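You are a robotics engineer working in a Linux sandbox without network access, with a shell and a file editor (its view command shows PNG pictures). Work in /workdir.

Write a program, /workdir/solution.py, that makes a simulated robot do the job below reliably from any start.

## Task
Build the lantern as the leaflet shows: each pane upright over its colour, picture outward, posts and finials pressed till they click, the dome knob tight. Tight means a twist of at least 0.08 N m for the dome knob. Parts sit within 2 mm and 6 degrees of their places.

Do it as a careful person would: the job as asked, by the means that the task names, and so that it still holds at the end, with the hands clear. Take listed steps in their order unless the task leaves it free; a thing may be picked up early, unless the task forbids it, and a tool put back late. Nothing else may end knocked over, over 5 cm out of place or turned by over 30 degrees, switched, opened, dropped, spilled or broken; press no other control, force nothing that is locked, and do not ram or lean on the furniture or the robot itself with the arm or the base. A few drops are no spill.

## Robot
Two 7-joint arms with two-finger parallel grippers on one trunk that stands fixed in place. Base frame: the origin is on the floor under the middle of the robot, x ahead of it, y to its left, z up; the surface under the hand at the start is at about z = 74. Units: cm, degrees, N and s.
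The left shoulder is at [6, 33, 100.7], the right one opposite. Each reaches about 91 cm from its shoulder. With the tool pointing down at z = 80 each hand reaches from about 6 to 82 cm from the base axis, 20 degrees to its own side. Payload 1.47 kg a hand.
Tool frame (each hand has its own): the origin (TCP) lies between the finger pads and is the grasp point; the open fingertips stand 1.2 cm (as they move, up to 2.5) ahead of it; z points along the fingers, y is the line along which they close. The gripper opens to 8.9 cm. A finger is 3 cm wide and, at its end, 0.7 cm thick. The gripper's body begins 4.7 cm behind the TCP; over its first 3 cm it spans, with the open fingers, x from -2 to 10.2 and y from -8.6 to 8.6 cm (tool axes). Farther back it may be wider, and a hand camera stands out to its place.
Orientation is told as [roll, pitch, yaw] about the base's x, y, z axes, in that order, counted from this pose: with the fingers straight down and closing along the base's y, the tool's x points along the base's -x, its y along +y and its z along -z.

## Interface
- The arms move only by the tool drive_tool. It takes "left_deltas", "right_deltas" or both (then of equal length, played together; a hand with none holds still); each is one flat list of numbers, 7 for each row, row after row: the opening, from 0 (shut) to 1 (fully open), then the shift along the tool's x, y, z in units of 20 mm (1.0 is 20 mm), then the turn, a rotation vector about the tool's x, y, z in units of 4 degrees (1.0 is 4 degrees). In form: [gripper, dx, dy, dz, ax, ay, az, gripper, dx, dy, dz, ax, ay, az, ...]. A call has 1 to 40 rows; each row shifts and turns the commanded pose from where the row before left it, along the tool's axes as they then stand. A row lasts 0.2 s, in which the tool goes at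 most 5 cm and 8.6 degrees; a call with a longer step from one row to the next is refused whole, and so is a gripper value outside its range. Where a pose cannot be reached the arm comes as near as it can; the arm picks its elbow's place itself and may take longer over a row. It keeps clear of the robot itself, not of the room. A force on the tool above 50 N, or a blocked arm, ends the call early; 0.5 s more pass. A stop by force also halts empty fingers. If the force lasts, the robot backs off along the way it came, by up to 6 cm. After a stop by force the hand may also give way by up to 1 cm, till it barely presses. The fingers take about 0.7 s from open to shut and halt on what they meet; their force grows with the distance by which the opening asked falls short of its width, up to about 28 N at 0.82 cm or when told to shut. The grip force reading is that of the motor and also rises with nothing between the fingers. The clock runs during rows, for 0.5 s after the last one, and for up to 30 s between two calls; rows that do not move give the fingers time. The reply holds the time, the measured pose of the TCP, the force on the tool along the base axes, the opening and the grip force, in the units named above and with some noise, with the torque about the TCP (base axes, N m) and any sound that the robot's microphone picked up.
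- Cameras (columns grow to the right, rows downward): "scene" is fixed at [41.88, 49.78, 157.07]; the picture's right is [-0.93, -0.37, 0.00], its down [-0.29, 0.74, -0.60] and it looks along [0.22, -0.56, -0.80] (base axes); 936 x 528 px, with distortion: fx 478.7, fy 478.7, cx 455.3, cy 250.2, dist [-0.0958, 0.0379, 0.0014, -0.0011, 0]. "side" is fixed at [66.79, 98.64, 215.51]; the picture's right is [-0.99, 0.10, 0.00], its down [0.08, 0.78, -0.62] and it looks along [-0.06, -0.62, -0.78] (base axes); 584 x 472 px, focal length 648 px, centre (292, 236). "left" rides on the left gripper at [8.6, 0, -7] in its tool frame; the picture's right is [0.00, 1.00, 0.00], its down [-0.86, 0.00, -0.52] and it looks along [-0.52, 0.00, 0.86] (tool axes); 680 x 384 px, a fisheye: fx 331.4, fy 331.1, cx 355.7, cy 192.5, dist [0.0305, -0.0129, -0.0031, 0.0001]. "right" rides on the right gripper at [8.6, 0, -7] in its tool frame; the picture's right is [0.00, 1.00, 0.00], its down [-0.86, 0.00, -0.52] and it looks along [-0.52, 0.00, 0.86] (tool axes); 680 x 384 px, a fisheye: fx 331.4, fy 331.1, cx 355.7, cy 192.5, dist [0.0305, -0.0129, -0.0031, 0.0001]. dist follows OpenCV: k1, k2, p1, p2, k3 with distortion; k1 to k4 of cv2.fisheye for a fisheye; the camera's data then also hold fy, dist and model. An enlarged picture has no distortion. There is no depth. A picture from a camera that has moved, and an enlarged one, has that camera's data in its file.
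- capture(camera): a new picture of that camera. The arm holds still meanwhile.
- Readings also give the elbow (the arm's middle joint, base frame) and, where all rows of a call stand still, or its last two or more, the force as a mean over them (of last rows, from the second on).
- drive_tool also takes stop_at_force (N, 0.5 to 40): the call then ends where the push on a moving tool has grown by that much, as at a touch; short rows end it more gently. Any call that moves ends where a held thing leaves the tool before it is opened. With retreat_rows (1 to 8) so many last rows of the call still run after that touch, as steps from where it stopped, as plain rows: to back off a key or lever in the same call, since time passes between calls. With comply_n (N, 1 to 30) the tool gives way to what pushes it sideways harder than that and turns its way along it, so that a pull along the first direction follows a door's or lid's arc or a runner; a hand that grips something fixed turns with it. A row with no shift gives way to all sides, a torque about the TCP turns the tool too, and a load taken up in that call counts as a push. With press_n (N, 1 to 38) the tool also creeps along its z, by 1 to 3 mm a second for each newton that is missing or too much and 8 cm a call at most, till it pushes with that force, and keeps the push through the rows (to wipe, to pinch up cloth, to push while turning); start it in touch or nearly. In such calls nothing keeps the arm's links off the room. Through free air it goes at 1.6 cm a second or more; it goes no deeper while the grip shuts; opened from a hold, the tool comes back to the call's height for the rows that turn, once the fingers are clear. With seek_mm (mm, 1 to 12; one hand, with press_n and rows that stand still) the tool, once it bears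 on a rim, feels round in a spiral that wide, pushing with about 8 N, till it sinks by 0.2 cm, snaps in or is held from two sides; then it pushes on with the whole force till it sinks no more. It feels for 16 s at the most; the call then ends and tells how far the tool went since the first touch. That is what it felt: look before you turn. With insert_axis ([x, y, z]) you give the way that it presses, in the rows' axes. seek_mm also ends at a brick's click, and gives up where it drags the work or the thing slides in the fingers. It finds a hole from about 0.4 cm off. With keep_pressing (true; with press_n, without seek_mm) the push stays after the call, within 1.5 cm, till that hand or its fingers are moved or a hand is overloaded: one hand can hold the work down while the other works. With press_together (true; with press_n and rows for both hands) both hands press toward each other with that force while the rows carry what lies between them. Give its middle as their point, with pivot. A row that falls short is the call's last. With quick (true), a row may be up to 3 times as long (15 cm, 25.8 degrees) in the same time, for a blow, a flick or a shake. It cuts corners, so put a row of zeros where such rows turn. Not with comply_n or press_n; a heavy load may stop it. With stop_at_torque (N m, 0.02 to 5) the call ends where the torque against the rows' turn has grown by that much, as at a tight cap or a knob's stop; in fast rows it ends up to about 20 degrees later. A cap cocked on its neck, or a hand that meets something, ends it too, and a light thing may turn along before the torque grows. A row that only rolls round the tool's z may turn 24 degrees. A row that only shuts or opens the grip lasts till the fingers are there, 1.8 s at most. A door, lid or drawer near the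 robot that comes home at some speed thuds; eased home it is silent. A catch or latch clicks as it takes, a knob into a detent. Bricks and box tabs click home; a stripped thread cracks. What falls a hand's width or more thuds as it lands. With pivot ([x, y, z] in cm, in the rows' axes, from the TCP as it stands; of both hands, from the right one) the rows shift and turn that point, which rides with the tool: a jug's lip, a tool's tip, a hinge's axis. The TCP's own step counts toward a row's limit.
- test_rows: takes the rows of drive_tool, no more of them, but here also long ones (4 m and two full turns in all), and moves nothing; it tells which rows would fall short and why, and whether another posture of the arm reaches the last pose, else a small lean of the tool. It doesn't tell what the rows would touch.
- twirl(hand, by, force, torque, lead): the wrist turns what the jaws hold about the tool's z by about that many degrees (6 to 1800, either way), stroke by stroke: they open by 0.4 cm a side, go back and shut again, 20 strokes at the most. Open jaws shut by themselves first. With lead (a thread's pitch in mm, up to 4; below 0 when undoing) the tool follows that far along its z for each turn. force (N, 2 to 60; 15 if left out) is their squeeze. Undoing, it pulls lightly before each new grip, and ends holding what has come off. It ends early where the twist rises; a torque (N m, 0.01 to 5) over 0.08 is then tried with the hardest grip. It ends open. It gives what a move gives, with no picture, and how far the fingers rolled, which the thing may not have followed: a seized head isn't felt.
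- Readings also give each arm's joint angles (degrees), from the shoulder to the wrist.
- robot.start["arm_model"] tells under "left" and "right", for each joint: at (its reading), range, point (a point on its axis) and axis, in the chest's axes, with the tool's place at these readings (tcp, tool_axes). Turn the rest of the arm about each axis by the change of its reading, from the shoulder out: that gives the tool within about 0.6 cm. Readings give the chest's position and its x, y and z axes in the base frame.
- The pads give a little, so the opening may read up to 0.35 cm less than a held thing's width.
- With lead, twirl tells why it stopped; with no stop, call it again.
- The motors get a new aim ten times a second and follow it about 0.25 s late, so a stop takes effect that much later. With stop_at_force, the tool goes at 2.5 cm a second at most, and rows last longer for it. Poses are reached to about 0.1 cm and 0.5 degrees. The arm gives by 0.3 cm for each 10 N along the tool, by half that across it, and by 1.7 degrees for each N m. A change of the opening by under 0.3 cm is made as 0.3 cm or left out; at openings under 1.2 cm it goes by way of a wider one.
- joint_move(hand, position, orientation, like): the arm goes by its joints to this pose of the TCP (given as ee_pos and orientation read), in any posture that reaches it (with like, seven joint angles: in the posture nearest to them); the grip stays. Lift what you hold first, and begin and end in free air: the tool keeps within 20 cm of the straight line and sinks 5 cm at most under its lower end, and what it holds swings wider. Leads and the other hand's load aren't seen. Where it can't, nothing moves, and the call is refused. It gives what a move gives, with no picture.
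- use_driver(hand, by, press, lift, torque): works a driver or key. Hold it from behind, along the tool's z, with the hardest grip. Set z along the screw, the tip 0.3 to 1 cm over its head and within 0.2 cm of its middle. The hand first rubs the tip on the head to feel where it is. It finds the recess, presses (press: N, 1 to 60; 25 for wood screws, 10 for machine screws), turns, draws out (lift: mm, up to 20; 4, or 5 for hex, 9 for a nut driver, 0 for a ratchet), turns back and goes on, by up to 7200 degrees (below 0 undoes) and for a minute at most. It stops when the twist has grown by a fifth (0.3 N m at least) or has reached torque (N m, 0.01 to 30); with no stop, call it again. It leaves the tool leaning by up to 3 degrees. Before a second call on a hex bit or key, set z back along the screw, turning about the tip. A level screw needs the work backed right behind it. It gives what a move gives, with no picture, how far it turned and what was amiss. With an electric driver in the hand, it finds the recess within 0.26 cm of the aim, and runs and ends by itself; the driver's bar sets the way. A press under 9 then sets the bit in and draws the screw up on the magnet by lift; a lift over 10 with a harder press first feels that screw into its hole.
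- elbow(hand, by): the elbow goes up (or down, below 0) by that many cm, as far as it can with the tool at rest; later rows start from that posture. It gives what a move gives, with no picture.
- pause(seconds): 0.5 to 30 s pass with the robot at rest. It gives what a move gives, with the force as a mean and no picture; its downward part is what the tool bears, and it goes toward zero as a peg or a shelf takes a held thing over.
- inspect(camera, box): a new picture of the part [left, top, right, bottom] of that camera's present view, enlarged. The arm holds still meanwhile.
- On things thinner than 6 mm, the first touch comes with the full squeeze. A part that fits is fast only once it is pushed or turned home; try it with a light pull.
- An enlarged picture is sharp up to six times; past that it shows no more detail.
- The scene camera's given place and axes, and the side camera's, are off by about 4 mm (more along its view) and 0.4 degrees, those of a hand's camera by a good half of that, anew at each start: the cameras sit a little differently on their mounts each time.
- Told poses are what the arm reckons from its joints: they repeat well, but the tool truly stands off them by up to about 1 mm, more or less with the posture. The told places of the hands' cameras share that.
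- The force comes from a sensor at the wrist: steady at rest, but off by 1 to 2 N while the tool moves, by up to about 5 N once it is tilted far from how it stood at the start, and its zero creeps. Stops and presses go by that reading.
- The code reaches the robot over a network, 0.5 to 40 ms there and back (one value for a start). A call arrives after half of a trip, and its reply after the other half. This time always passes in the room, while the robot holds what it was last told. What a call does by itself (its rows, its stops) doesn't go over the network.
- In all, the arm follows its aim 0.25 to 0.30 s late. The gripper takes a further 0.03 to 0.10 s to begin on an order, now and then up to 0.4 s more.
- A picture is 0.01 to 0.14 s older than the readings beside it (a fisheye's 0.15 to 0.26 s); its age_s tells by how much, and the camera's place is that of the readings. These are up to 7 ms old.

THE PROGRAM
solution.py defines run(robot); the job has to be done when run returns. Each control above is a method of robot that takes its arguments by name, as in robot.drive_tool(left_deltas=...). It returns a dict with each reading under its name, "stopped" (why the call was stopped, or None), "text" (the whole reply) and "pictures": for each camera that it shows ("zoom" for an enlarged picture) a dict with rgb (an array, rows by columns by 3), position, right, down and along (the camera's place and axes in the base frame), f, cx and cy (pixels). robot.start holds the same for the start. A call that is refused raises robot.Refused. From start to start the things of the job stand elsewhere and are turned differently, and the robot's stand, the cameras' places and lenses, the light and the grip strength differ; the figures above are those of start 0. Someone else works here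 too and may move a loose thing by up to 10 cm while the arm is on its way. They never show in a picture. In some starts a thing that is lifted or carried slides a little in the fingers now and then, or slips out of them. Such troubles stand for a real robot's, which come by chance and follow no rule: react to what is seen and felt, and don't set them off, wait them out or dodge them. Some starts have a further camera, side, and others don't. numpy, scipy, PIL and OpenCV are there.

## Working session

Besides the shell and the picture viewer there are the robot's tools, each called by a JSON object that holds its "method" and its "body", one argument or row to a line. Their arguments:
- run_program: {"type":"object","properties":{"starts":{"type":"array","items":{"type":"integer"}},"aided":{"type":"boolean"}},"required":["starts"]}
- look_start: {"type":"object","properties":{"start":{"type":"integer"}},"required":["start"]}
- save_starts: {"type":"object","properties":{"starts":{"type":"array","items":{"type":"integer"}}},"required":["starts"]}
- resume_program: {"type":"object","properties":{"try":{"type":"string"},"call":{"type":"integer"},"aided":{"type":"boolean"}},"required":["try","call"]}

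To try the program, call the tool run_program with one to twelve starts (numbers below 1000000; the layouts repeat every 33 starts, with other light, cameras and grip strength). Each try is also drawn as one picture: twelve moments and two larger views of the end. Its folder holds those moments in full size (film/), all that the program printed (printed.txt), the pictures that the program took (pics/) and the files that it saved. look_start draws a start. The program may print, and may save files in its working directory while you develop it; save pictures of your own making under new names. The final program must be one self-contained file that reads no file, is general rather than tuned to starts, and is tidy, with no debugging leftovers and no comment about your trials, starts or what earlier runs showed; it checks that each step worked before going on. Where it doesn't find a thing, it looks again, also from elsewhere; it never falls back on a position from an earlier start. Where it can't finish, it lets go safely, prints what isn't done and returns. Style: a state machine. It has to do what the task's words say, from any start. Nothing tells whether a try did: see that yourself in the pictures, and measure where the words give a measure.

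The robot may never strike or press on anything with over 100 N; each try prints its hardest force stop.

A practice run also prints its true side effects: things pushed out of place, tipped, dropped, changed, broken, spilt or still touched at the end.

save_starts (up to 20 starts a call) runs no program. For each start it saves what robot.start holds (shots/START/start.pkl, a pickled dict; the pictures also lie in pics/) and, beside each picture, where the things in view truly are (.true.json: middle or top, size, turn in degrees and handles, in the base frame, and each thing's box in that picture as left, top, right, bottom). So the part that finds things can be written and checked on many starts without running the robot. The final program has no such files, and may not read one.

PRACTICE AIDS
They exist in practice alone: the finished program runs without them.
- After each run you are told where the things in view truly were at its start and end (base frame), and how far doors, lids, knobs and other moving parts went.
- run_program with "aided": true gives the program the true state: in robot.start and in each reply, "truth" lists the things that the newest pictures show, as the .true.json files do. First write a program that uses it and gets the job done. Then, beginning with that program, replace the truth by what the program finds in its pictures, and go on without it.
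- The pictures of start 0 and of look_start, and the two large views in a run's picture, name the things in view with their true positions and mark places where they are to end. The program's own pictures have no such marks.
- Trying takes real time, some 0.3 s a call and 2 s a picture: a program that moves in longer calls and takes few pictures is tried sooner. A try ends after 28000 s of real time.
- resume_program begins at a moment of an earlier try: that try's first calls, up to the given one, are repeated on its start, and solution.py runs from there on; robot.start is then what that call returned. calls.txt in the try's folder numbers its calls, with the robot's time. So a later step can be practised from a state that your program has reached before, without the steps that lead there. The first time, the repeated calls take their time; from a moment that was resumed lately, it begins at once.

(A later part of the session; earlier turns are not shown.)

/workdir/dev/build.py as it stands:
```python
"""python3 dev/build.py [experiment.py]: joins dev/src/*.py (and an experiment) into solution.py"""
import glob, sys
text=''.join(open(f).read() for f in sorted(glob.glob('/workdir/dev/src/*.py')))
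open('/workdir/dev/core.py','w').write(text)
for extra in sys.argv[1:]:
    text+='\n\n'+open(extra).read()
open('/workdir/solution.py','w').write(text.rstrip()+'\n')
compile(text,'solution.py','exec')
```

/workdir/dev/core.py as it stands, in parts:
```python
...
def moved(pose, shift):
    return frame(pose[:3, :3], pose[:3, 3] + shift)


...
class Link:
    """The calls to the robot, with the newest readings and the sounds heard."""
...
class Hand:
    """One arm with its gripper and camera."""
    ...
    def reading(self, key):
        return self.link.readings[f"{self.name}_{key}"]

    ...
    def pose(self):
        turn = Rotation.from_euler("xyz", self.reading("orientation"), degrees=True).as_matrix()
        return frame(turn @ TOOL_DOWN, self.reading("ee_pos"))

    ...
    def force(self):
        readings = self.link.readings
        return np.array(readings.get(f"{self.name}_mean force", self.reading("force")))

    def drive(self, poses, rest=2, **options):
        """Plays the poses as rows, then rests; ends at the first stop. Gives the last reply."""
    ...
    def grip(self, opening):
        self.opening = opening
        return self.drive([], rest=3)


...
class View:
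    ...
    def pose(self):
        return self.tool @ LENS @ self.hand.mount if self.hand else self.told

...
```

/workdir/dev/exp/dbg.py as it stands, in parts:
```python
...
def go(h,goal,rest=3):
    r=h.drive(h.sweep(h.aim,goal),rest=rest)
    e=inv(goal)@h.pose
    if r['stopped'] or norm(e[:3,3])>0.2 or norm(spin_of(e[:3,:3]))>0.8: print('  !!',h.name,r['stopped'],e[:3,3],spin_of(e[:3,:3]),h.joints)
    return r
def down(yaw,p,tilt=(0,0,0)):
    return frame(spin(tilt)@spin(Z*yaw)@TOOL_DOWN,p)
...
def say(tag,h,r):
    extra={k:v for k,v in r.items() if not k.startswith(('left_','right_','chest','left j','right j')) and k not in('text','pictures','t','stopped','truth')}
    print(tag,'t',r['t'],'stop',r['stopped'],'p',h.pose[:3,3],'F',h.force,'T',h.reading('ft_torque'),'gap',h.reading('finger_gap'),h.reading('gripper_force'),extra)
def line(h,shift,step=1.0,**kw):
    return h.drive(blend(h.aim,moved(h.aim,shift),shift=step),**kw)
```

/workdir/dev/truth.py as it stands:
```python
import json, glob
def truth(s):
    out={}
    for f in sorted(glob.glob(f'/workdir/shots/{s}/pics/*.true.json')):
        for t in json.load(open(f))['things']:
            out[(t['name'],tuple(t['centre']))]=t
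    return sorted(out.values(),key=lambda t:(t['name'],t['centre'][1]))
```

```bash
cd /workdir; ls runs view start0/pics; python3 -c "
import sys; sys.path.insert(0,'dev')
from truth import truth
import json
for t in truth(0): print(json.dumps({k:v for k,v in t.items() if k!='box'}))
"; cat runs/010_start2/printed.txt | head -70
```

```text
runs:
003_start5
004_start5
005_start5
006_start5
007_start2
008_start2
009_start2
010_start2

start0/pics:
000_left.json
000_left.png
000_right.json
000_right.png
000_scene.json
000_scene.png
000_side.json
000_side.png

view:
a.png
b.png
scenes_a.png
scenes_b.png
{"name": "battery tea light", "centre": [70.2, 2.1, 76.6], "size": [3.8, 3.8, 3.7], "yaw": 146.0, "tilt": 0, "foot_top_z": [74.8, 78.5]}
{"name": "blue pane", "centre": [63.8, 17.3, 80.3], "size": [8.5, 0.3, 9.9], "yaw": -90.0, "tilt": 2, "foot_top_z": [75.4, 85.3]}
{"name": "corner finial", "centre": [41.5, -28.9, 75.7], "size": [1.8, 1.8, 2.8], "yaw": -20.0, "tilt": 90, "foot_top_z": [74.6, 76.8]}
{"name": "corner finial", "centre": [44.6, -15.6, 75.7], "size": [1.8, 1.8, 2.8], "yaw": -38.0, "tilt": 90, "foot_top_z": [74.6, 76.8]}
{"name": "corner finial", "centre": [49.6, -7.0, 75.7], "size": [1.8, 1.8, 2.8], "yaw": 98.0, "tilt": 90, "foot_top_z": [74.6, 76.8]}
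{"name": "corner finial", "centre": [44.3, 0.5, 75.7], "size": [1.8, 1.8, 2.8], "yaw": -69.0, "tilt": 90, "foot_top_z": [74.6, 76.8]}
{"name": "dome knob", "centre": [49.8, -13.2, 76.2], "size": [2.8, 2.8, 3.8], "yaw": -72.0, "tilt": 90, "foot_top_z": [74.4, 77.9]}
{"name": "green pane", "centre": [47.8, 17.3, 80.3], "size": [8.5, 0.3, 9.9], "yaw": -90.0, "tilt": 2, "foot_top_z": [75.4, 85.3]}
{"name": "grooved post", "centre": [69.0, -28.3, 80.8], "size": [1.6, 1.6, 10.9], "yaw": -90.0, "tilt": 0, "foot_top_z": [75.4, 86.3]}
{"name": "grooved post", "centre": [69.0, -23.1, 80.8], "size": [1.6, 1.6, 10.9], "yaw": -90.0, "tilt": 0, "foot_top_z": [75.4, 86.3]}
{"name": "grooved post", "centre": [69.0, -17.9, 80.8], "size": [1.6, 1.6, 10.9], "yaw": -90.0, "tilt": 0, "foot_top_z": [75.4, 86.3]}
{"name": "grooved post", "centre": [69.0, -12.7, 80.8], "size": [1.6, 1.6, 10.9], "yaw": -90.0, "tilt": 0, "foot_top_z": [75.4, 86.3]}
{"name": "lantern roof", "centre": [55.6, -25.9, 77.6], "size": [12.4, 12.4, 5.6], "yaw": -99.0, "tilt": 0, "foot_top_z": [74.8, 80.4]}
{"name": "post rack", "centre": [69.0, -20.5, 75.5], "size": [20.8, 4.8, 1.5], "yaw": -90.0, "tilt": 0, "foot_top_z": [74.8, 76.3]}
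{"name": "red pane", "centre": [47.8, 27.7, 80.3], "size": [8.5, 0.3, 9.9], "yaw": -90.0, "tilt": 2, "foot_top_z": [75.4, 85.3]}
{"name": "yellow pane", "centre": [63.8, 27.7, 80.3], "size": [8.5, 0.3, 9.9], "yaw": -90.0, "tilt": 2, "foot_top_z": [75.4, 85.3]}
tea grip t 11.1 stop None p [65.89  3.54 78.53] F [-0.23 -0.05 -0.13] T [0.01, -0.01, 0.0] gap 3.71 27.9 {}
tea down t 17.1 stop stopped in row 10 (left hand): the force on the tool changed by as much as was asked; the commanded pose now lies on the row's line, as far along as the tool got p [54.03 -4.01 79.52] F [ 0.  -0.1  0.7] T [0.02, 0.01, 0.01] gap 3.71 27.9 {'stopped in row 10 (left hand)': "the force on the tool changed by as much as was asked; the commanded pose now lies on the row's line, as far along as the tool got"}
rel t 18.4 stop None p [54.03 -4.02 79.53] F [ 0.06 -0.05 -0.04] T [0.0, 0.01, 0.01] gap 4.79 0.1 {}
grip t 30.6 stop None p [ 64.02 -17.71  85.76] F [-0.44 -0.71  0.21] T [0.09, -0.07, 0.04] gap 1.61 27.9 {}
  d t 38.1 stop None p [58.7   0.69 87.45] F [-0.2  -0.7  -0.08] T [0.09, -0.03, 0.04] gap 1.61 28.2 {}
  d t 39.5 stop None p [58.7   0.69 87.23] F [-0.17 -0.85 -0.24] T [0.12, -0.04, 0.06] gap 1.61 27.7 {}
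  d t 40.8 stop None p [58.71  0.68 87.04] F [-0.36 -0.63 -0.06] T [0.08, -0.05, 0.04] gap 1.61 28.1 {}
  d t 42.2 stop None p [58.71  0.68 86.85] F [-0.29 -0.51 -0.02] T [0.05, -0.04, 0.03] gap 1.61 28.3 {}
  d t 43.5 stop None p [58.71  0.68 86.63] F [-0.38 -0.35  0.04] T [0.04, -0.05, 0.02] gap 1.61 28.0 {}
  d t 44.9 stop None p [58.71  0.69 86.54] F [-0.2  -0.57 -0.15] T [0.09, -0.03, 0.04] gap 1.61 27.5 {}
  d t 46.2 stop None p [58.7   0.7  86.35] F [-0.41 -0.47  0.99] T [0.08, -0.03, 0.04] gap 1.61 28.3 {}
  d t 47.5 stop None p [58.71  0.72 86.34] F [-0.63 -0.88  3.47] T [0.02, -0.02, 0.03] gap 1.61 28.2 {}
  d t 48.9 stop None p [58.74  0.74 86.33] F [-1.54 -1.96  6.56] T [-0.06, 0.07, 0.03] gap 1.61 28.6 {}
  d t 50.2 stop None p [58.74  0.68 86.23] F [-1.68 -2.18  8.84] T [0.04, 0.1, 0.06] gap 1.61 28.1 {'heard': 'snap'}
["right joints allow a turn about the tool's z of: [170.0, -250.0]", 'chest position: [-0.03, 0.0, 100.7]', 'chest axes: [[1.0, 0.0, 0.0002], [0.0, 1.0, 0.0], [-0.0002, 0.0, 1.0]]', 'heard: snap']
grip t 59.6 stop None p [ 64.03 -22.92  85.75] F [-0.28 -0.59  0.15] T [0.07, -0.04, 0.04] gap 1.61 27.6 {}
  d t 67.0 stop None p [58.79 -8.73 87.42] F [-0.4  -0.31 -0.14] T [0.06, -0.05, 0.03] gap 1.61 28.0 {}
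  d t 68.3 stop None p [58.78 -8.72 87.28] F [-0.59 -0.37 -0.11] T [0.05, -0.08, 0.03] gap 1.61 28.0 {}
  d t 69.6 stop None p [58.8  -8.73 87.1 ] F [-0.37 -0.53 -0.26] T [0.07, -0.07, 0.04] gap 1.61 28.2 {}
  d t 71.0 stop None p [58.78 -8.71 86.89] F [-0.35 -0.59 -0.02] T [0.08, -0.01, 0.04] gap 1.61 28.4 {}
  d t 72.3 stop None p [58.8  -8.74 86.65] F [-0.26 -0.49  0.12] T [0.07, -0.03, 0.04] gap 1.61 27.7 {}
  d t 73.7 stop None p [58.79 -8.73 86.46] F [-0.27 -0.19 -0.02] T [0.01, -0.02, 0.01] gap 1.61 27.7 {}
  d t 75.0 stop None p [58.81 -8.73 86.33] F [-0.36 -0.48  1.63] T [0.05, -0.01, 0.03] gap 1.61 28.4 {}
  d t 76.3 stop None p [58.81 -8.72 86.32] F [-0.68 -0.76  4.42] T [0.02, 0.02, 0.03] gap 1.61 28.2 {}
  d t 77.7 stop None p [58.86 -8.7  86.31] F [-2.58 -1.46  7.9 ] T [-0.02, 0.18, 0.04] gap 1.61 28.2 {}
  d t 79.0 stop None p [58.9  -8.66 86.28] F [-2.74 -2.81 10.89] T [-0.1, 0.18, 0.05] gap 1.61 28.6 {}
['right_elbow: [22.3, -34.21, 125.59]', "right joints allow a turn about the tool's z of: [110.0, -250.0]", 'chest position: [-0.03, 0.0, 100.7]', 'chest axes: [[1.0, 0.0, 0.0003], [0.0, 1.0, 0.0], [-0.0003, 0.0, 1.0]]']
grip t 88.6 stop None p [ 64.09 -28.09  85.82] F [-0.2  -0.02 -0.1 ] T [-0.02, -0.03, 0.0] gap 1.61 28.2 {}
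  d t 97.0 stop None p [49.41  0.86 87.54] F [-0.25 -0.03 -0.58] T [0.02, -0.05, 0.0] gap 1.61 27.8 {}
  d t 98.3 stop None p [49.42  0.88 87.3 ] F [-0.41 -0.1  -0.57] T [0.04, -0.08, 0.0] gap 1.61 28.0 {}
  d t 99.7 stop None p [49.43  0.85 87.1 ] F [-0.33 -0.04 -0.37] T [0.01, -0.06, 0.0] gap 1.61 27.8 {}
  d t 101.0 stop None p [49.46  0.87 87.08] F [-0.67 -0.95  3.22] T [-0.09, 0.01, 0.01] gap 1.61 28.3 {}
  d t 102.4 stop None p [49.47  0.9  87.08] F [-1.51 -2.14  7.3 ] T [-0.19, 0.07, 0.0] gap 1.61 28.0 {}
  d t 103.7 stop None p [49.46  0.9  87.07] F [-1.58 -2.37 10.37] T [-0.18, 0.1, 0.01] gap 1.61 27.5 {}
  d t 105.1 stop None p [49.47  0.95 87.06] F [-2.38 -2.98 13.6 ] T [-0.24, 0.11, 0.0] gap 1.61 27.5 {}
  d t 106.4 stop None p [49.47  1.   87.05] F [-2.67 -3.48 15.39] T [-0.28, 0.12, 0.0] gap 1.61 28.1 {}
  d t 107.8 stop None p [49.51  1.04 87.03] F [-2.39 -3.92 18.13] T [-0.33, 0.13, -0.01] gap 1.61 27.7 {}
  d t 109.1 stop None p [49.61  1.05 86.95] F [-1.78 -4.04 19.98] T [-0.37, 0.03, 0.0] gap 1.61 28.2 {}
['right_elbow: [25.31, -31.51, 123.32]', "right joints allow a turn about the tool's z of: [130.0, -250.0]", 'chest position: [-0.04, -0.01, 100.7]', 'chest axes: [[1.0, 0.0, 0.0004], [0.0, 1.0, 0.0001], [-0.0004, -0.0001, 1.0]]']
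grip t 119.5 stop None p [ 64.1  -33.22  85.82] F [-0.29 -0.13 -0.28] T [-0.06, -0.06, 0.0] gap 1.61 27.6 {}
  d t 127.6 stop None p [49.22 -8.56 87.49] F [-0.12  0.01 -0.54] T [-0.02, -0.01, 0.0] gap 1.61 28.1 {}
  d t 129.0 stop None p [49.2  -8.57 87.35] F [-0.22  0.01 -0.37] T [0.0, -0.03, 0.0] gap 1.61 27.4 {}
  d t 130.3 stop None p [49.21 -8.56 87.15] F [-0.08  0.15 -0.46] T [0.02, -0.04, 0.0] gap 1.61 27.9 {}
  d t 131.7 stop None p [49.27 -8.57 87.04] F [ 0.34 -0.23  2.07] T [-0.02, -0.12, 0.0] gap 1.61 27.7 {}
  d t 133.0 stop None p [49.34 -8.55 86.99] F [-0.14 -0.93  4.81] T [-0.05, -0.04, -0.01] gap 1.61 27.9 {}
  d t 134.3 stop None p [49.33 -8.54 86.98] F [-0.03 -1.42  7.71] T [-0.07, -0.02, 0.01] gap 1.61 28.6 {}
  d t 135.7 stop None p [49.34 -8.52 86.98] F [-1.4  -2.35 12.  ] T [-0.16, 0.04, -0.01] gap 1.61 27.7 {}
  d t 137.0 stop None p [49.38 -8.46 86.96] F [-2.66 -3.06 15.96] T [-0.21, 0.12, -0.01] gap 1.61 27.4 {}
  d t 138.4 stop None p [49.3  -8.62 86.12] F [ 0.71 -1.25  4.93] T [-0.01, 0.09, -0.01] gap 1.61 27.8 {'heard': 'snap'}
  d t 139.7 stop None p [49.32 -8.6  86.12] F [-1.23 -3.25  9.67] T [-0.03, 0.17, -0.01] gap 1.61 28.3 {}
['right_elbow: [20.81, -35.2, 126.4]', "right joints allow a turn about the tool's z of: [140.0, -250.0]", 'chest position: [-0.03, 0.0, 100.7]', 'chest axes: [[1.0, 0.0, 0.0002], [0.0, 1.0, 0.0], [-0.0002, 0.0, 1.0]]']
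```

View /workdir/start0/pics/000_scene.png

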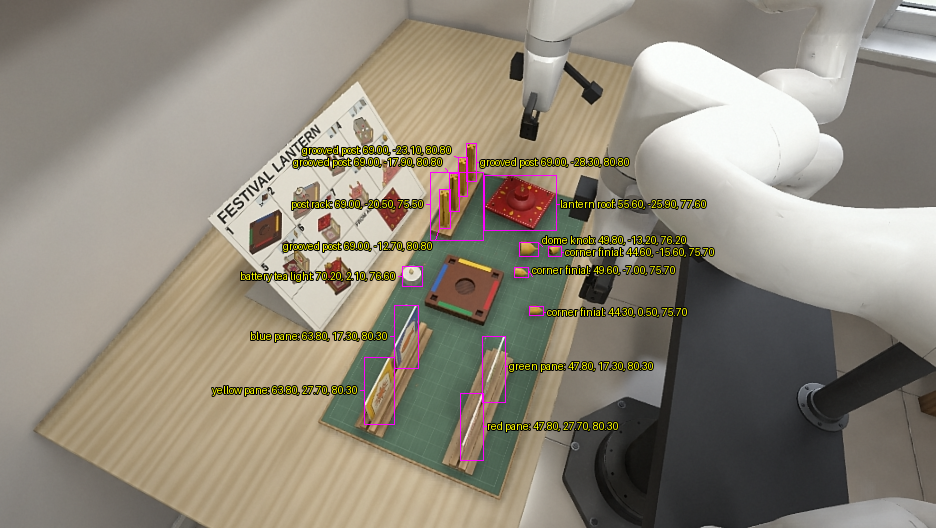

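View /workdir/runs/010_start2/film.png

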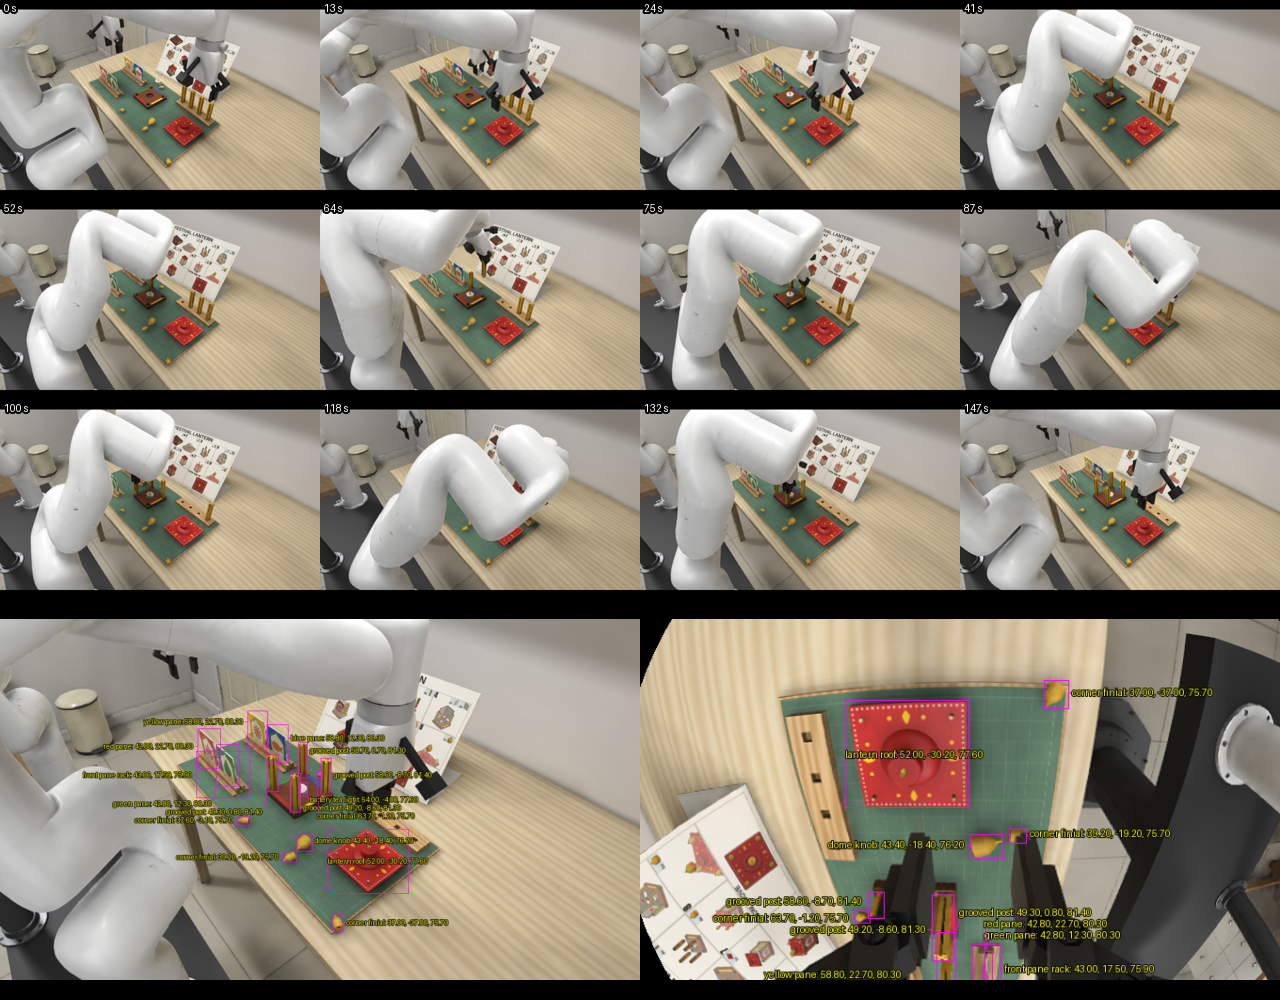

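```bash
cd /workdir; tail -4 runs/010_start2/calls.txt; python3 -c "
import sys; sys.path.insert(0,'dev')
from truth import truth
for t in truth(2): print(t['name'],t['centre'],t['yaw'],t['tilt'])
"
cat > dev/exp/phys2.py <<'EOF'
def descend(h,total,step,limit,tag='  d'):
    for j in range(int(round(total/step))):
        r=line(h,-Z*step,min(step,0.5)); print(tag,h.pose[:3,3],h.force,h.reading('ft_torque'),r.get('heard',''),r['stopped'] or '')
        if h.force[2]>limit or r.get('heard'): return r
def run(robot):
    link=Link(robot); L,R=Hand(link,'left'),Hand(link,'right')
    b=np.array([54,-4,76.8])
    R.opening=0
    for s in ((4.7,-4.7),(-4.7,4.7)):
        p=b+[*s,10+2.45]
        go(R,down(180,p+Z*4)); go(R,down(180,p+Z*0.6))
        r=R.drive([],rest=8,press_n=18); say('press',R,r); line(R,Z*6,2)
    go(R,down(90,(45,-40,100)))
    for name,src,turn,dst,off in (('green',(43,12.3),-90,(0,4.7),(0,0)),('blue',(59,12.3),180,(4.7,0),(0,0.12)),('red',(43,22.7),0,(-4.7,0),(0.15,0)),('yellow',(59,22.7),90,(0,-4.7),(0.22,0))):
        L.opening=2.6
        g=down(90,(src[0]-0.1,src[1],85.3-0.5))
        go(L,moved(g,Z*15)); go(L,g); say(name+' grip',L,L.grip(0)); line(L,Z*13.5,2)
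        p=b+[dst[0]+off[0],dst[1]+off[1],9.9-0.5]
        go(L,down(90+turn,p+Z*12)); go(L,down(90+turn,p+Z*10.4))
        descend(L,1.6,0.2,15)
        say('slide',L,line(L,Z*(p[2]-0.3-L.aim[2,3]),0.5,stop_at_force=6))
        L.grip(2.6); line(L,Z*10,2)
    go(L,down(90,(45,40,100)))
EOF
python3 dev/build.py dev/exp/dbg.py dev/exp/phys2.py
```

```text
80 139.7 s drive_tool
81 141.5 s drive_tool
82 143.2 s drive_tool
83 146.8 s drive_tool
battery tea light [65.9, 3.5, 76.6] -121.0 0
blue pane [58.8, 12.3, 80.3] -90.0 2
corner finial [37.0, -37.0, 75.7] -28.0 90
corner finial [39.2, -19.2, 75.7] 85.0 90
corner finial [37.6, -3.1, 75.7] 49.0 90
corner finial [63.7, -1.2, 75.7] 61.0 90
dome knob [43.4, -18.4, 76.2] -74.0 90
front pane rack [43.0, 17.5, 75.9] -90.0 0
green pane [42.8, 12.3, 80.3] -90.0 2
grooved post [64.0, -33.3, 80.8] -90.0 0
grooved post [64.0, -28.1, 80.8] -90.0 0
grooved post [64.0, -22.9, 80.8] -90.0 0
grooved post [64.0, -17.7, 80.8] -90.0 0
lantern roof [52.0, -30.2, 77.6] -90.0 0
red pane [42.8, 22.7, 80.3] -90.0 2
yellow pane [58.8, 22.7, 80.3] -90.0 2
```

{"method": "resume_program", "body": {
  "try": "010_start2",
  "call": 83,
  "aided": true
}}

```text
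start 2: the program ran to its end; ended at 290 s after 78 calls; force stops 1, the hardest at 50 N; side effects: ln red pane on the floor; picture: runs/011_start2/film.png
truly, at the start (base frame, cm): battery tea light middle [65.9, 3.5, 76.6], turned -121.0 degrees; blue pane middle [58.8, 12.3, 80.3], turned -90.0 degrees; green pane middle [42.8, 12.3, 80.3], turned -90.0 degrees; yellow pane middle [58.8, 22.7, 80.3], turned -90.0 degrees; red pane middle [42.8, 22.7, 80.3], turned -90.0 degrees; lantern roof middle [52.0, -30.2, 77.6], turned -90.0 degrees; grooved post middle [64.0, -17.7, 80.8], turned -90.0 degrees; grooved post middle [64.0, -22.9, 80.8], turned -90.0 degrees; grooved post middle [64.0, -28.1, 80.8], turned -90.0 degrees; grooved post middle [64.0, -33.3, 80.8], turned -90.0 degrees; corner finial middle [63.7, -1.2, 75.7], turned 61.0 degrees; corner finial middle [37.6, -3.1, 75.7], turned 49.0 degrees; corner finial middle [37.0, -37.0, 75.7], turned -28.0 degrees; corner finial middle [39.2, -19.2, 75.7], turned 85.0 degrees; dome knob middle [43.4, -18.4, 76.2], turned -74.0 degrees; front pane rack middle [43.0, 17.5, 75.9], turned -90.0 degrees
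truly, at the end (base frame, cm): battery tea light middle [54.0, -4.1, 77.6], turned -121.0 degrees; blue pane middle [58.6, -4.0, 81.7], turned 91.0 degrees; green pane middle [53.9, 0.6, 81.7], turned -179.0 degrees; yellow pane middle [53.7, -8.9, 89.1], turned -5.0 degrees; red pane middle [50.3, -18.5, 0.1], turned 59.0 degrees; lantern roof middle [52.0, -30.2, 77.6], turned -90.0 degrees; grooved post middle [58.6, 0.6, 81.3], turned -89.0 degrees; grooved post middle [58.7, -8.7, 81.3], turned -89.0 degrees; grooved post middle [49.2, 0.5, 81.3], turned -88.0 degrees; grooved post middle [49.3, -8.9, 81.3], turned -89.0 degrees; corner finial middle [63.7, -1.2, 75.7], turned 61.0 degrees; corner finial middle [36.6, -3.7, 75.5], turned -158.0 degrees; corner finial middle [37.0, -37.0, 75.7], turned -28.0 degrees; corner finial middle [39.2, -19.2, 75.7], turned 85.0 degrees; dome knob middle [43.4, -18.4, 76.2], turned -74.0 degrees; front pane rack middle [42.9, 17.5, 75.9], turned -90.0 degrees
 -3.96 96.14] [-0.35  0.19  1.34] [-0.12, -0.17, 0.02]  
  d [49.5  -3.95 96.13] [-0.88  0.92  4.83] [-0.18, -0.08, -0.01]  
  d [49.57 -3.95 96.11] [-1.94  1.89  7.71] [-0.21, 0.02, -0.04]  
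  d [49.53 -3.95 96.1 ] [-1.35  1.96  8.97] [-0.21, -0.06, -0.02]  
  d [49.56 -3.96 96.08] [-1.95  2.42 11.71] [-0.28, 0.01, -0.05]  
  d [49.58 -3.97 96.06] [-2.7   3.11 14.42] [-0.38, 0.04, -0.07]  
slide t 255.8 stop stopped in row 2 (left hand): the force on the tool changed by as much as was asked; the commanded pose now lies on the row's line, as far along as the tool got p [49.51 -4.   95.98] F [-0.9  0.2 -0.5] T [-0.02, -0.12, 0.01] gap 0.28 25.3 {'stops so far': '1, the hardest at 50 N', 'stopped in row 2 (left hand)': "the force on the tool changed by as much as was asked; the commanded pose now lies on the row's line, as far along as the tool got"}
  !! left None [-0.01  0.09 -0.37] [ 0.1 -0.4  0.1] [ 43.2  14.6 -36.3  96.2   8.5  72.2 -85. ]
  !! left None [-0.2   0.13 -0.4 ] [ 0.001 -0.7    0.1  ] [ 41.7  24.2 -33.8 109.7  16.2  51.1 -90.2]
yellow grip t 265.3 stop None p [58.8 22.9 85.2] F [-0.6   0.4  -0.08] T [-0.08, -0.08, 0.0] gap 0.28 24.3 {'stops so far': '1, the hardest at 50 N'}
  !! left None [-0.08 -0.01  0.06] [0.9   0.002 0.2  ] [ 63.4  40.4 -37.8  64.3  22.8  82.9  29.5]
  !! left None [-0.05 -0.05  0.03] [0.9   0.002 0.2  ] [ 64.   40.4 -37.5  67.   22.8  80.4  29.2]
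  d [54.21 -8.65 96.47] [-0.98  0.46  1.54] [-0.03, -0.2, 0.0]  
  d [54.21 -8.67 96.46] [-2.02  0.83  4.66] [0.0, -0.21, 0.02]  
  d [54.23 -8.69 96.45] [-2.62  1.12  7.15] [0.06, -0.25, 0.04]  
  d [54.21 -8.69 96.43] [-2.89  1.05  9.76] [0.07, -0.32, 0.04]  
  d [54.21 -8.72 96.42] [-3.05  1.3  12.04] [0.11, -0.41, 0.05]  
  d [54.25 -8.74 96.42] [-3.15  1.49 13.32] [0.11, -0.46, 0.06]  
  d [54.34 -8.77 96.29] [-2.98  1.69 14.49] [0.12, -0.5, 0.06]  
  d [54.33 -8.77 95.94] [-2.47  1.91 13.51] [0.09, -0.57, 0.08]  
slide t 283.1 stop stopped in row 4 (left hand): the force on the tool changed by as much as was asked; the commanded pose now lies on the row's line, as far along as the tool got p [54.18 -8.78 95.32] F [-1.8 -0.4  2.8] T [-0.1, -0.1, -0.02] gap 0.28 24.9 {'stops so far': '1, the hardest at 50 N', 'stopped in row 4 (left hand)': "the force on the tool changed by as much as was asked; the commanded pose now lies on the row's line, as far along as the tool got"}
  !! left None [-0.01  0.29 -0.33] [-0.601 -0.198 -0.301] [ 55.9 -30.2 -55.2 125.5 -25.5  75.1 -77.7]
```

```bash
cd /workdir; cut -c1-220 runs/011_start2/printed.txt | head -50
```

```text
press t 154.0 stop None p [58.92 -8.62 89.24] F [-1.39 -1.52 13.63] T [-0.09, 0.15, 0.0] gap 0.0 21.7 {'heard': 'snap'}
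  !! right None [ 0.   -0.02  1.75] [0.1 0.1 0.1] [-14.3  32.6  63.3 101.7 -31.9  65.7  59.2]
  !! right stopped in row 3 (right hand): the force on the tool passed its limit at 50 N (the readings are from after the stop); the commanded pose is now the measured one [-0.04 -0.1   0.62] [ 0.1  0.1 -0. ] [-13.7  34.
press t 160.6 stop None p [49.26  1.03 89.23] F [-4.82 -2.03 16.42] T [-0.14, 0.07, -0.05] gap 0.0 21.6 {'stops so far': '1, the hardest at 50 N'}
  !! right None [ 0.05 -0.05  0.86] [-0.3  0.1  0. ] [-65.3 -23.2  48.5 127.4  18.1  69.6  64.3]
green grip t 171.7 stop None p [42.95 12.3  84.76] F [-0.3   0.3  -0.11] T [-0.06, -0.07, 0.0] gap 0.28 25.1 {'stops so far': '1, the hardest at 50 N'}
  d [54.03  0.75 96.31] [-0.5   0.17 -0.27] [-0.01, -0.1, 0.0]  
  d [54.01  0.73 96.23] [-0.6   0.22 -0.39] [-0.04, -0.11, 0.01]  
  d [54.03  0.75 96.05] [-0.37  0.67 -0.08] [0.03, -0.03, -0.02]  
  d [54.01  0.78 95.76] [-0.51  1.   -0.06] [0.02, -0.06, -0.03]  
  d [54.    0.67 95.65] [-0.62  1.15 -0.21] [0.07, -0.06, -0.03]  
  d [54.    0.7  95.38] [-0.44  0.68 -0.25] [0.03, -0.07, -0.01]  
  d [53.97  0.7  95.17] [-0.39  0.59 -0.25] [-0.03, -0.05, 0.0]  
  d [53.99  0.72 94.94] [-0.39  0.66 -0.34] [-0.06, -0.09, 0.0]  
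slide t 192.8 stop stopped in row 21 (left hand): the force on the tool changed by as much as was asked; the commanded pose now lies on the row's line, as far along as the tool got p [54.04  0.73 86.12] F [-1.28  0.79  3
blue grip t 203.1 stop None p [58.91 12.3  84.73] F [0.06 0.15 0.01] T [-0.01, -0.08, 0.02] gap 0.28 25.6 {'stops so far': '1, the hardest at 50 N'}
  d [58.64 -3.9  96.45] [-0.47  0.32 -0.41] [-0.07, -0.07, 0.0]  
  d [58.65 -3.89 96.23] [-0.46  0.26 -0.37] [-0.05, -0.08, 0.0]  
  d [58.68 -3.88 96.03] [-0.45  0.27 -0.37] [-0.04, -0.08, 0.01]  
  d [58.65 -3.86 95.9 ] [-0.46  0.17 -0.33] [-0.03, -0.07, 0.0]  
  d [58.66 -3.85 95.7 ] [-0.36  0.16 -0.26] [-0.04, -0.06, 0.01]  
  d [58.63 -3.88 95.48] [-0.39  0.2  -0.39] [-0.06, -0.05, 0.01]  
  d [58.64 -3.88 95.28] [-0.49  0.08 -0.21] [-0.03, -0.06, 0.01]  
  d [58.65 -3.88 95.04] [-0.58  0.19 -0.22] [-0.05, -0.08, 0.01]  
slide t 226.6 stop None p [58.68 -3.91 86.07] F [-0.99  0.08  2.02] T [0.04, -0.05, 0.01] gap 0.28 24.7 {'stops so far': '1, the hardest at 50 N'}
red grip t 239.3 stop None p [42.93 22.77 84.77] F [-0.61  0.14 -0.01] T [-0.03, -0.15, -0.01] gap 0.28 24.7 {'stops so far': '1, the hardest at 50 N'}
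  d [49.5 -4.  96.4] [-0.65  0.16 -0.42] [-0.01, -0.1, 0.0]  
  d [49.5  -4.02 96.22] [-0.61  0.27 -0.51] [-0.05, -0.09, 0.0]  
  d [49.46 -3.96 96.14] [-0.35  0.19  1.34] [-0.12, -0.17, 0.02]  
  d [49.5  -3.95 96.13] [-0.88  0.92  4.83] [-0.18, -0.08, -0.01]  
  d [49.57 -3.95 96.11] [-1.94  1.89  7.71] [-0.21, 0.02, -0.04]  
  d [49.53 -3.95 96.1 ] [-1.35  1.96  8.97] [-0.21, -0.06, -0.02]  
  d [49.56 -3.96 96.08] [-1.95  2.42 11.71] [-0.28, 0.01, -0.05]  
  d [49.58 -3.97 96.06] [-2.7   3.11 14.42] [-0.38, 0.04, -0.07]  
slide t 255.8 stop stopped in row 2 (left hand): the force on the tool changed by as much as was asked; the commanded pose now lies on the row's line, as far along as the tool got p [49.51 -4.   95.98] F [-0.9  0.2 -0.5]
  !! left None [-0.01  0.09 -0.37] [ 0.1 -0.4  0.1] [ 43.2  14.6 -36.3  96.2   8.5  72.2 -85. ]
  !! left None [-0.2   0.13 -0.4 ] [ 0.001 -0.7    0.1  ] [ 41.7  24.2 -33.8 109.7  16.2  51.1 -90.2]
yellow grip t 265.3 stop None p [58.8 22.9 85.2] F [-0.6   0.4  -0.08] T [-0.08, -0.08, 0.0] gap 0.28 24.3 {'stops so far': '1, the hardest at 50 N'}
  !! left None [-0.08 -0.01  0.06] [0.9   0.002 0.2  ] [ 63.4  40.4 -37.8  64.3  22.8  82.9  29.5]
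  !! left None [-0.05 -0.05  0.03] [0.9   0.002 0.2  ] [ 64.   40.4 -37.5  67.   22.8  80.4  29.2]
  d [54.21 -8.65 96.47] [-0.98  0.46  1.54] [-0.03, -0.2, 0.0]  
  d [54.21 -8.67 96.46] [-2.02  0.83  4.66] [0.0, -0.21, 0.02]  
  d [54.23 -8.69 96.45] [-2.62  1.12  7.15] [0.06, -0.25, 0.04]  
  d [54.21 -8.69 96.43] [-2.89  1.05  9.76] [0.07, -0.32, 0.04]  
  d [54.21 -8.72 96.42] [-3.05  1.3  12.04] [0.11, -0.41, 0.05]  
  d [54.25 -8.74 96.42] [-3.15  1.49 13.32] [0.11, -0.46, 0.06]  
  d [54.34 -8.77 96.29] [-2.98  1.69 14.49] [0.12, -0.5, 0.06]  
  d [54.33 -8.77 95.94] [-2.47  1.91 13.51] [0.09, -0.57, 0.08]  
slide t 283.1 stop stopped in row 4 (left hand): the force on the tool changed by as much as was asked; the commanded pose now lies on the row's line, as far along as the tool got p [54.18 -8.78 95.32] F [-1.8 -0.4  2.8]
  !! left None [-0.01  0.29 -0.33] [-0.601 -0.198 -0.301] [ 55.9 -30.2 -55.2 125.5 -25.5  75.1 -77.7]
```

View /workdir/runs/011_start2/film.png

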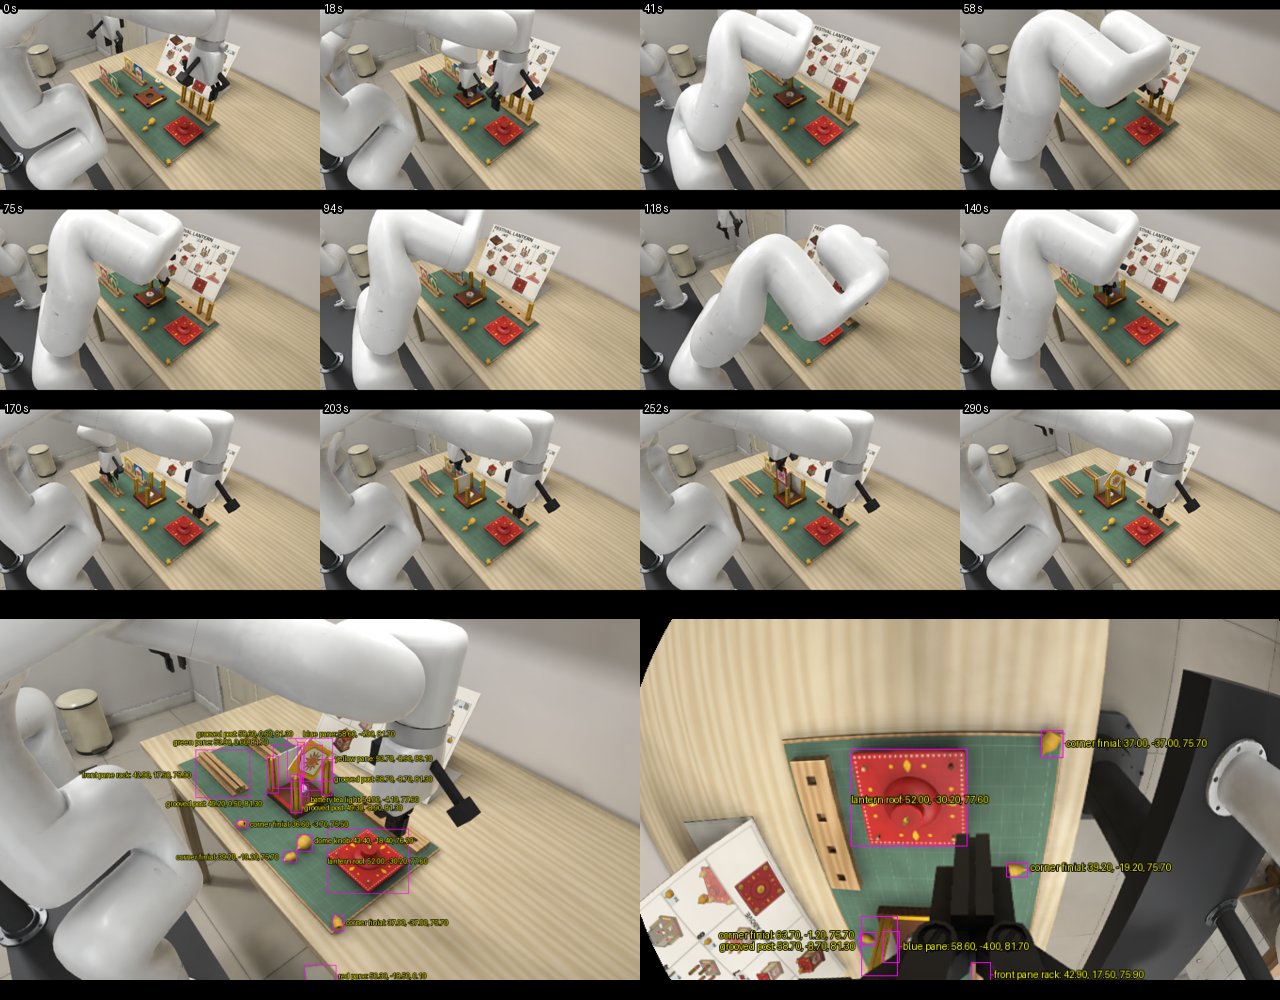

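```bash
cd /workdir; cat > dev/exp/phys2.py <<'EOF'
def to(h,goal,rest=3):
    h.aim=h.pose; return go(h,goal,rest)
def descend(h,total,step,limit,tag='  d'):
    for j in range(int(round(total/step))):
        r=line(h,-Z*step,min(step,0.5)); print(tag,h.pose[:3,3],h.force,h.reading('ft_torque'),r.get('heard',''),r['stopped'] or '')
        if h.force[2]>limit or r.get('heard'): return r
def short(tag,h,r): print(tag,h.pose[:3,3],h.force,h.reading('finger_gap'),r.get('heard',''),(r['stopped'] or '')[:40])
def run(robot):
    link=Link(robot); L,R=Hand(link,'left'),Hand(link,'right')
    b=np.array([53.95,-3.97,76.8])
    R.opening=0
    for s in ((4.7,-4.7),(-4.7,4.7)):
        p=b+[*s,10+2.45]
        to(R,down(180,p+Z*4)); to(R,down(180,p+Z*0.6))
        r=R.drive([],rest=8,press_n=18); short('press',R,r); line(R,Z*6,2)
    to(R,down(90,(45,-40,100)))
    for name,src,turn,dst,off in (('green',(43,12.3),-90,(0,4.7),(0,0)),('blue',(59,12.3),180,(4.7,0),(0,0)),('red',(43,22.7),0,(-4.7,0),(0,0)),('yellow',(59,22.7),90,(0,-4.7),(0,0))):
        L.opening=2.6
        g=down(90,(src[0]-0.1,src[1],85.3-0.5))
        to(L,moved(g,Z*15)); to(L,moved(g,Z*4)); to(L,g); short(name+' grip',L,L.grip(0)); line(L,Z*13.5,2)
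        p=b+[dst[0]+off[0],dst[1]+off[1],9.9-0.5]
        to(L,down(90+turn,p+Z*12)); to(L,down(90+turn,p+Z*11)); to(L,down(90+turn,p+Z*10.4))
        short('slide',L,line(L,Z*(p[2]-0.3-L.aim[2,3]),0.5,stop_at_force=4))
        if L.pose[2,3]>87: return
        L.grip(2.6); line(L,Z*10,2)
    to(L,down(90,(45,40,100)))
    R.opening=5.5
    g=down(180,(52,-30.2,80.7)); to(R,moved(g,Z*10)); to(R,moved(g,Z*3)); to(R,g); short('roof',R,R.grip(0)); line(R,Z*14,2)
    p=b+[0,0,86.0-76.8+80.7-74.8]
    to(R,down(180,p+Z*3)); to(R,down(180,p+Z*1.4))
    descend(R,1.8,0.2,6)
    R.grip(5.5); line(R,Z*8,2)
    to(R,down(90,(45,-30,100)))
EOF
python3 dev/build.py dev/exp/dbg.py dev/exp/phys2.py
```

```text
(no output)
```

{"method": "resume_program", "body": {
  "try": "010_start2",
  "call": 83,
  "aided": true
}}

```text
start 2: the program ran to its end; ended at 211 s after 29 calls; force stops 0; side effects: ln blue pane is still touched; picture: runs/012_start2/film.png
truly, at the start (base frame, cm): battery tea light middle [65.9, 3.5, 76.6], turned -121.0 degrees; blue pane middle [58.8, 12.3, 80.3], turned -90.0 degrees; green pane middle [42.8, 12.3, 80.3], turned -90.0 degrees; yellow pane middle [58.8, 22.7, 80.3], turned -90.0 degrees; red pane middle [42.8, 22.7, 80.3], turned -90.0 degrees; lantern roof middle [52.0, -30.2, 77.6], turned -90.0 degrees; grooved post middle [64.0, -17.7, 80.8], turned -90.0 degrees; grooved post middle [64.0, -22.9, 80.8], turned -90.0 degrees; grooved post middle [64.0, -28.1, 80.8], turned -90.0 degrees; grooved post middle [64.0, -33.3, 80.8], turned -90.0 degrees; corner finial middle [63.7, -1.2, 75.7], turned 61.0 degrees; corner finial middle [37.6, -3.1, 75.7], turned 49.0 degrees; corner finial middle [37.0, -37.0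, 75.7], turned -28.0 degrees; corner finial middle [39.2, -19.2, 75.7], turned 85.0 degrees; dome knob middle [43.4, -18.4, 76.2], turned -74.0 degrees; front pane rack middle [43.0, 17.5, 75.9], turned -90.0 degrees
truly, at the end (base frame, cm): battery tea light middle [54.0, -4.0, 77.6], turned -122.0 degrees; blue pane middle [58.7, -4.0, 91.5], turned 90.0 degrees; green pane middle [54.0, 0.8, 81.7], turned 180.0 degrees; yellow pane middle [58.8, 22.7, 80.3], turned -90.0 degrees; red pane middle [42.8, 22.7, 80.3], turned -90.0 degrees; lantern roof middle [52.0, -30.2, 77.6], turned -90.0 degrees; grooved post middle [58.7, 0.7, 81.3], turned -90.0 degrees; grooved post middle [58.6, -8.7, 81.3], turned -90.0 degrees; grooved post middle [49.3, 0.8, 81.3], turned -91.0 degrees; grooved post middle [49.2, -8.6, 81.3], turned -90.0 degrees; corner finial middle [63.7, -1.2, 75.7], turned 61.0 degrees; corner finial middle [37.6, -3.1, 75.7], turned 49.0 degrees; corner finial middle [37.0, -37.0, 75.7], turned -28.0 degrees; corner finial middle [39.2, -19.2, 75.7], turned 85.0 degrees; dome knob middle [43.4, -18.4, 76.2], turned -74.0 degrees; lantern base middle [53.9, -3.9, 75.8], turned -90.0 degrees
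press [58.83 -8.47 89.23] [-1.27 -0.82 13.54] 0.0 snap 
press [49.28  1.02 89.23] [-2.24 -1.65 13.87] 0.0 snap 
green grip [42.89 12.28 84.82] [-0.08  0.52 -0.12] 0.28  
slide [54.02  0.74 86.17] [-1.93  1.67  6.12] 0.28  stopped in row 24 (left hand): the force
blue grip [58.95 12.32 84.79] [-0.45  0.33 -0.05] 0.28  
slide [58.72 -3.99 95.91] [-0.4  0.1 -0.3] 0.28  stopped in row 4 (left hand): the force
```

```bash
cd /workdir; tail -2 runs/012_start2/calls.txt; python3 - <<'EOF'
s=open('dev/exp/phys2.py').read()
s=s[:s.index('def run(')]+'''
def slide(L,z):
    for _ in range(4):
        short('slide',L,line(L,Z*(z-0.3-L.aim[2,3]),0.25 if L.pose[2,3]>95 else 0.5,stop_at_force=3))
        if L.pose[2,3]<z+0.3 or L.force[2]>2: break
def run(robot):
    link=Link(robot); L,R=Hand(link,'left'),Hand(link,'right')
    b=np.array([53.95,-3.95,76.8])
    L.opening=0; slide(L,86.2); L.grip(2.6); line(L,Z*10,2)
    for name,src,turn,dst,off in (('red',(43,22.7),0,(-4.7,0),(0,0)),('yellow',(59,22.7),90,(0,-4.7),(0,0))):
        L.opening=2.6
        g=down(90,(src[0]-0.1,src[1],85.3-0.5))
        to(L,moved(g,Z*15)); to(L,moved(g,Z*4)); to(L,g); short(name+' grip',L,L.grip(0)); line(L,Z*13.5,2)
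        p=b+[dst[0]+off[0],dst[1]+off[1],9.9-0.5]
        to(L,down(90+turn,p+Z*12)); to(L,down(90+turn,p+Z*11)); to(L,down(90+turn,p+Z*10.4))
        slide(L,p[2])
        if L.pose[2,3]>87: return
        L.grip(2.6); line(L,Z*10,2)
    to(L,down(90,(45,40,100)))
    R.opening=5.5
    g=down(180,(52,-30.2,80.7)); to(R,moved(g,Z*10)); to(R,moved(g,Z*3)); to(R,g); short('roof',R,R.grip(0)); line(R,Z*14,2)
    p=b+[0,0,86.0-76.8+80.7-74.8]
    to(R,down(180,p+Z*3)); to(R,down(180,p+Z*1.4))
    descend(R,1.8,0.2,6)
    R.grip(5.5); line(R,Z*8,2)
    to(R,down(90,(45,-30,100)))
'''
open('dev/exp/phys2.py','w').write(s)
EOF
python3 dev/build.py dev/exp/dbg.py dev/exp/phys2.py
```

```text
111 209.8 s drive_tool
112 211.1 s drive_tool
```

{"method": "resume_program", "body": {
  "try": "012_start2",
  "call": 112,
  "aided": true
}}

```text
start 2: the program ran to its end; ended at 320 s after 48 calls; force stops 0; side effects: none; picture: runs/013_start2/film.png
truly, at the start (base frame, cm): battery tea light middle [65.9, 3.5, 76.6], turned -121.0 degrees; blue pane middle [58.8, 12.3, 80.3], turned -90.0 degrees; green pane middle [42.8, 12.3, 80.3], turned -90.0 degrees; yellow pane middle [58.8, 22.7, 80.3], turned -90.0 degrees; red pane middle [42.8, 22.7, 80.3], turned -90.0 degrees; lantern roof middle [52.0, -30.2, 77.6], turned -90.0 degrees; grooved post middle [64.0, -17.7, 80.8], turned -90.0 degrees; grooved post middle [64.0, -22.9, 80.8], turned -90.0 degrees; grooved post middle [64.0, -28.1, 80.8], turned -90.0 degrees; grooved post middle [64.0, -33.3, 80.8], turned -90.0 degrees; corner finial middle [63.7, -1.2, 75.7], turned 61.0 degrees; corner finial middle [37.6, -3.1, 75.7], turned 49.0 degrees; corner finial middle [37.0, -37.0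, 75.7], turned -28.0 degrees; corner finial middle [39.2, -19.2, 75.7], turned 85.0 degrees; dome knob middle [43.4, -18.4, 76.2], turned -74.0 degrees; front pane rack middle [43.0, 17.5, 75.9], turned -90.0 degrees
truly, at the end (base frame, cm): blue pane middle [58.6, -4.0, 81.7], turned 90.0 degrees; green pane middle [54.0, 0.7, 81.7], turned -180.0 degrees; yellow pane middle [53.9, -8.7, 81.7], turned 0.0 degrees; red pane middle [49.2, -4.0, 81.7], turned -90.0 degrees; lantern roof middle [53.9, -3.9, 88.8], turned -90.0 degrees; grooved post middle [58.6, 0.7, 81.3], turned -90.0 degrees; grooved post middle [58.6, -8.7, 81.3], turned -90.0 degrees; grooved post middle [49.2, 0.7, 81.3], turned -90.0 degrees; grooved post middle [49.2, -8.7, 81.3], turned -89.0 degrees; corner finial middle [63.7, -1.2, 75.7], turned 61.0 degrees; corner finial middle [37.6, -3.1, 75.7], turned 49.0 degrees; corner finial middle [37.0, -37.0, 75.7], turned -28.0 degrees; corner finial middle [39.2, -19.2, 75.7], turned 85.0 degrees; dome knob middle [43.4, -18.4, 76.2], turned -74.0 degrees; post rack middle [64.0, -25.5, 75.5], turned -90.0 degrees; front pane rack middle [42.9, 17.5, 75.9], turned -90.0 degrees
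slide [58.65 -4.01 86.16] [ 0.49  0.28 -0.08] 0.28  
red grip [42.89 22.72 84.78] [-0.18  0.34  0.03] 0.28  
slide [49.27 -4.03 86.15] [-1.79  1.13  3.79] 0.28  stopped in row 5 (left hand): the force 
yellow grip [58.97 22.68 84.84] [-0.63  0.36 -0.13] 0.28  
slide [53.95 -8.72 86.2 ] [-0.3  0.9  0.2] 0.28  stopped in row 4 (left hand): the force 
roof [ 52.06 -30.2   80.73] [-0.14 -0.49 -0.11] 3.39  
  d [53.99 -3.92 93.11] [-0.12 -0.19 -1.98] [0.02, -0.02, 0.0]  
  d [53.96 -3.94 92.9 ] [-0.12 -0.32 -1.85] [0.06, -0.02, 0.0]  
  d [53.95 -3.94 92.75] [-0.31 -0.33 -1.92] [0.04, -0.06, 0.0]  
  d [53.99 -3.94 92.47] [-0.37 -0.12 -2.07] [0.03, -0.05, 0.0]  
  d [53.98 -3.95 92.36] [-0.1  -0.51 -1.64] [0.04, 0.0, 0.0]  
  d [54.01 -3.96 92.08] [ 0.59 -0.74 -1.51] [0.05, -0.12, 0.05]  
  d [53.97 -3.94 92.03] [ 1.12 -1.89 -0.08] [0.06, -0.08, 0.06]  
  d [53.94 -3.95 91.89] [-0.74 -2.08  2.06] [0.09, -0.04, 0.05]  
  d [53.94 -3.94 91.89] [-1.49 -2.66  5.82] [0.04, 0.06, 0.07]
```

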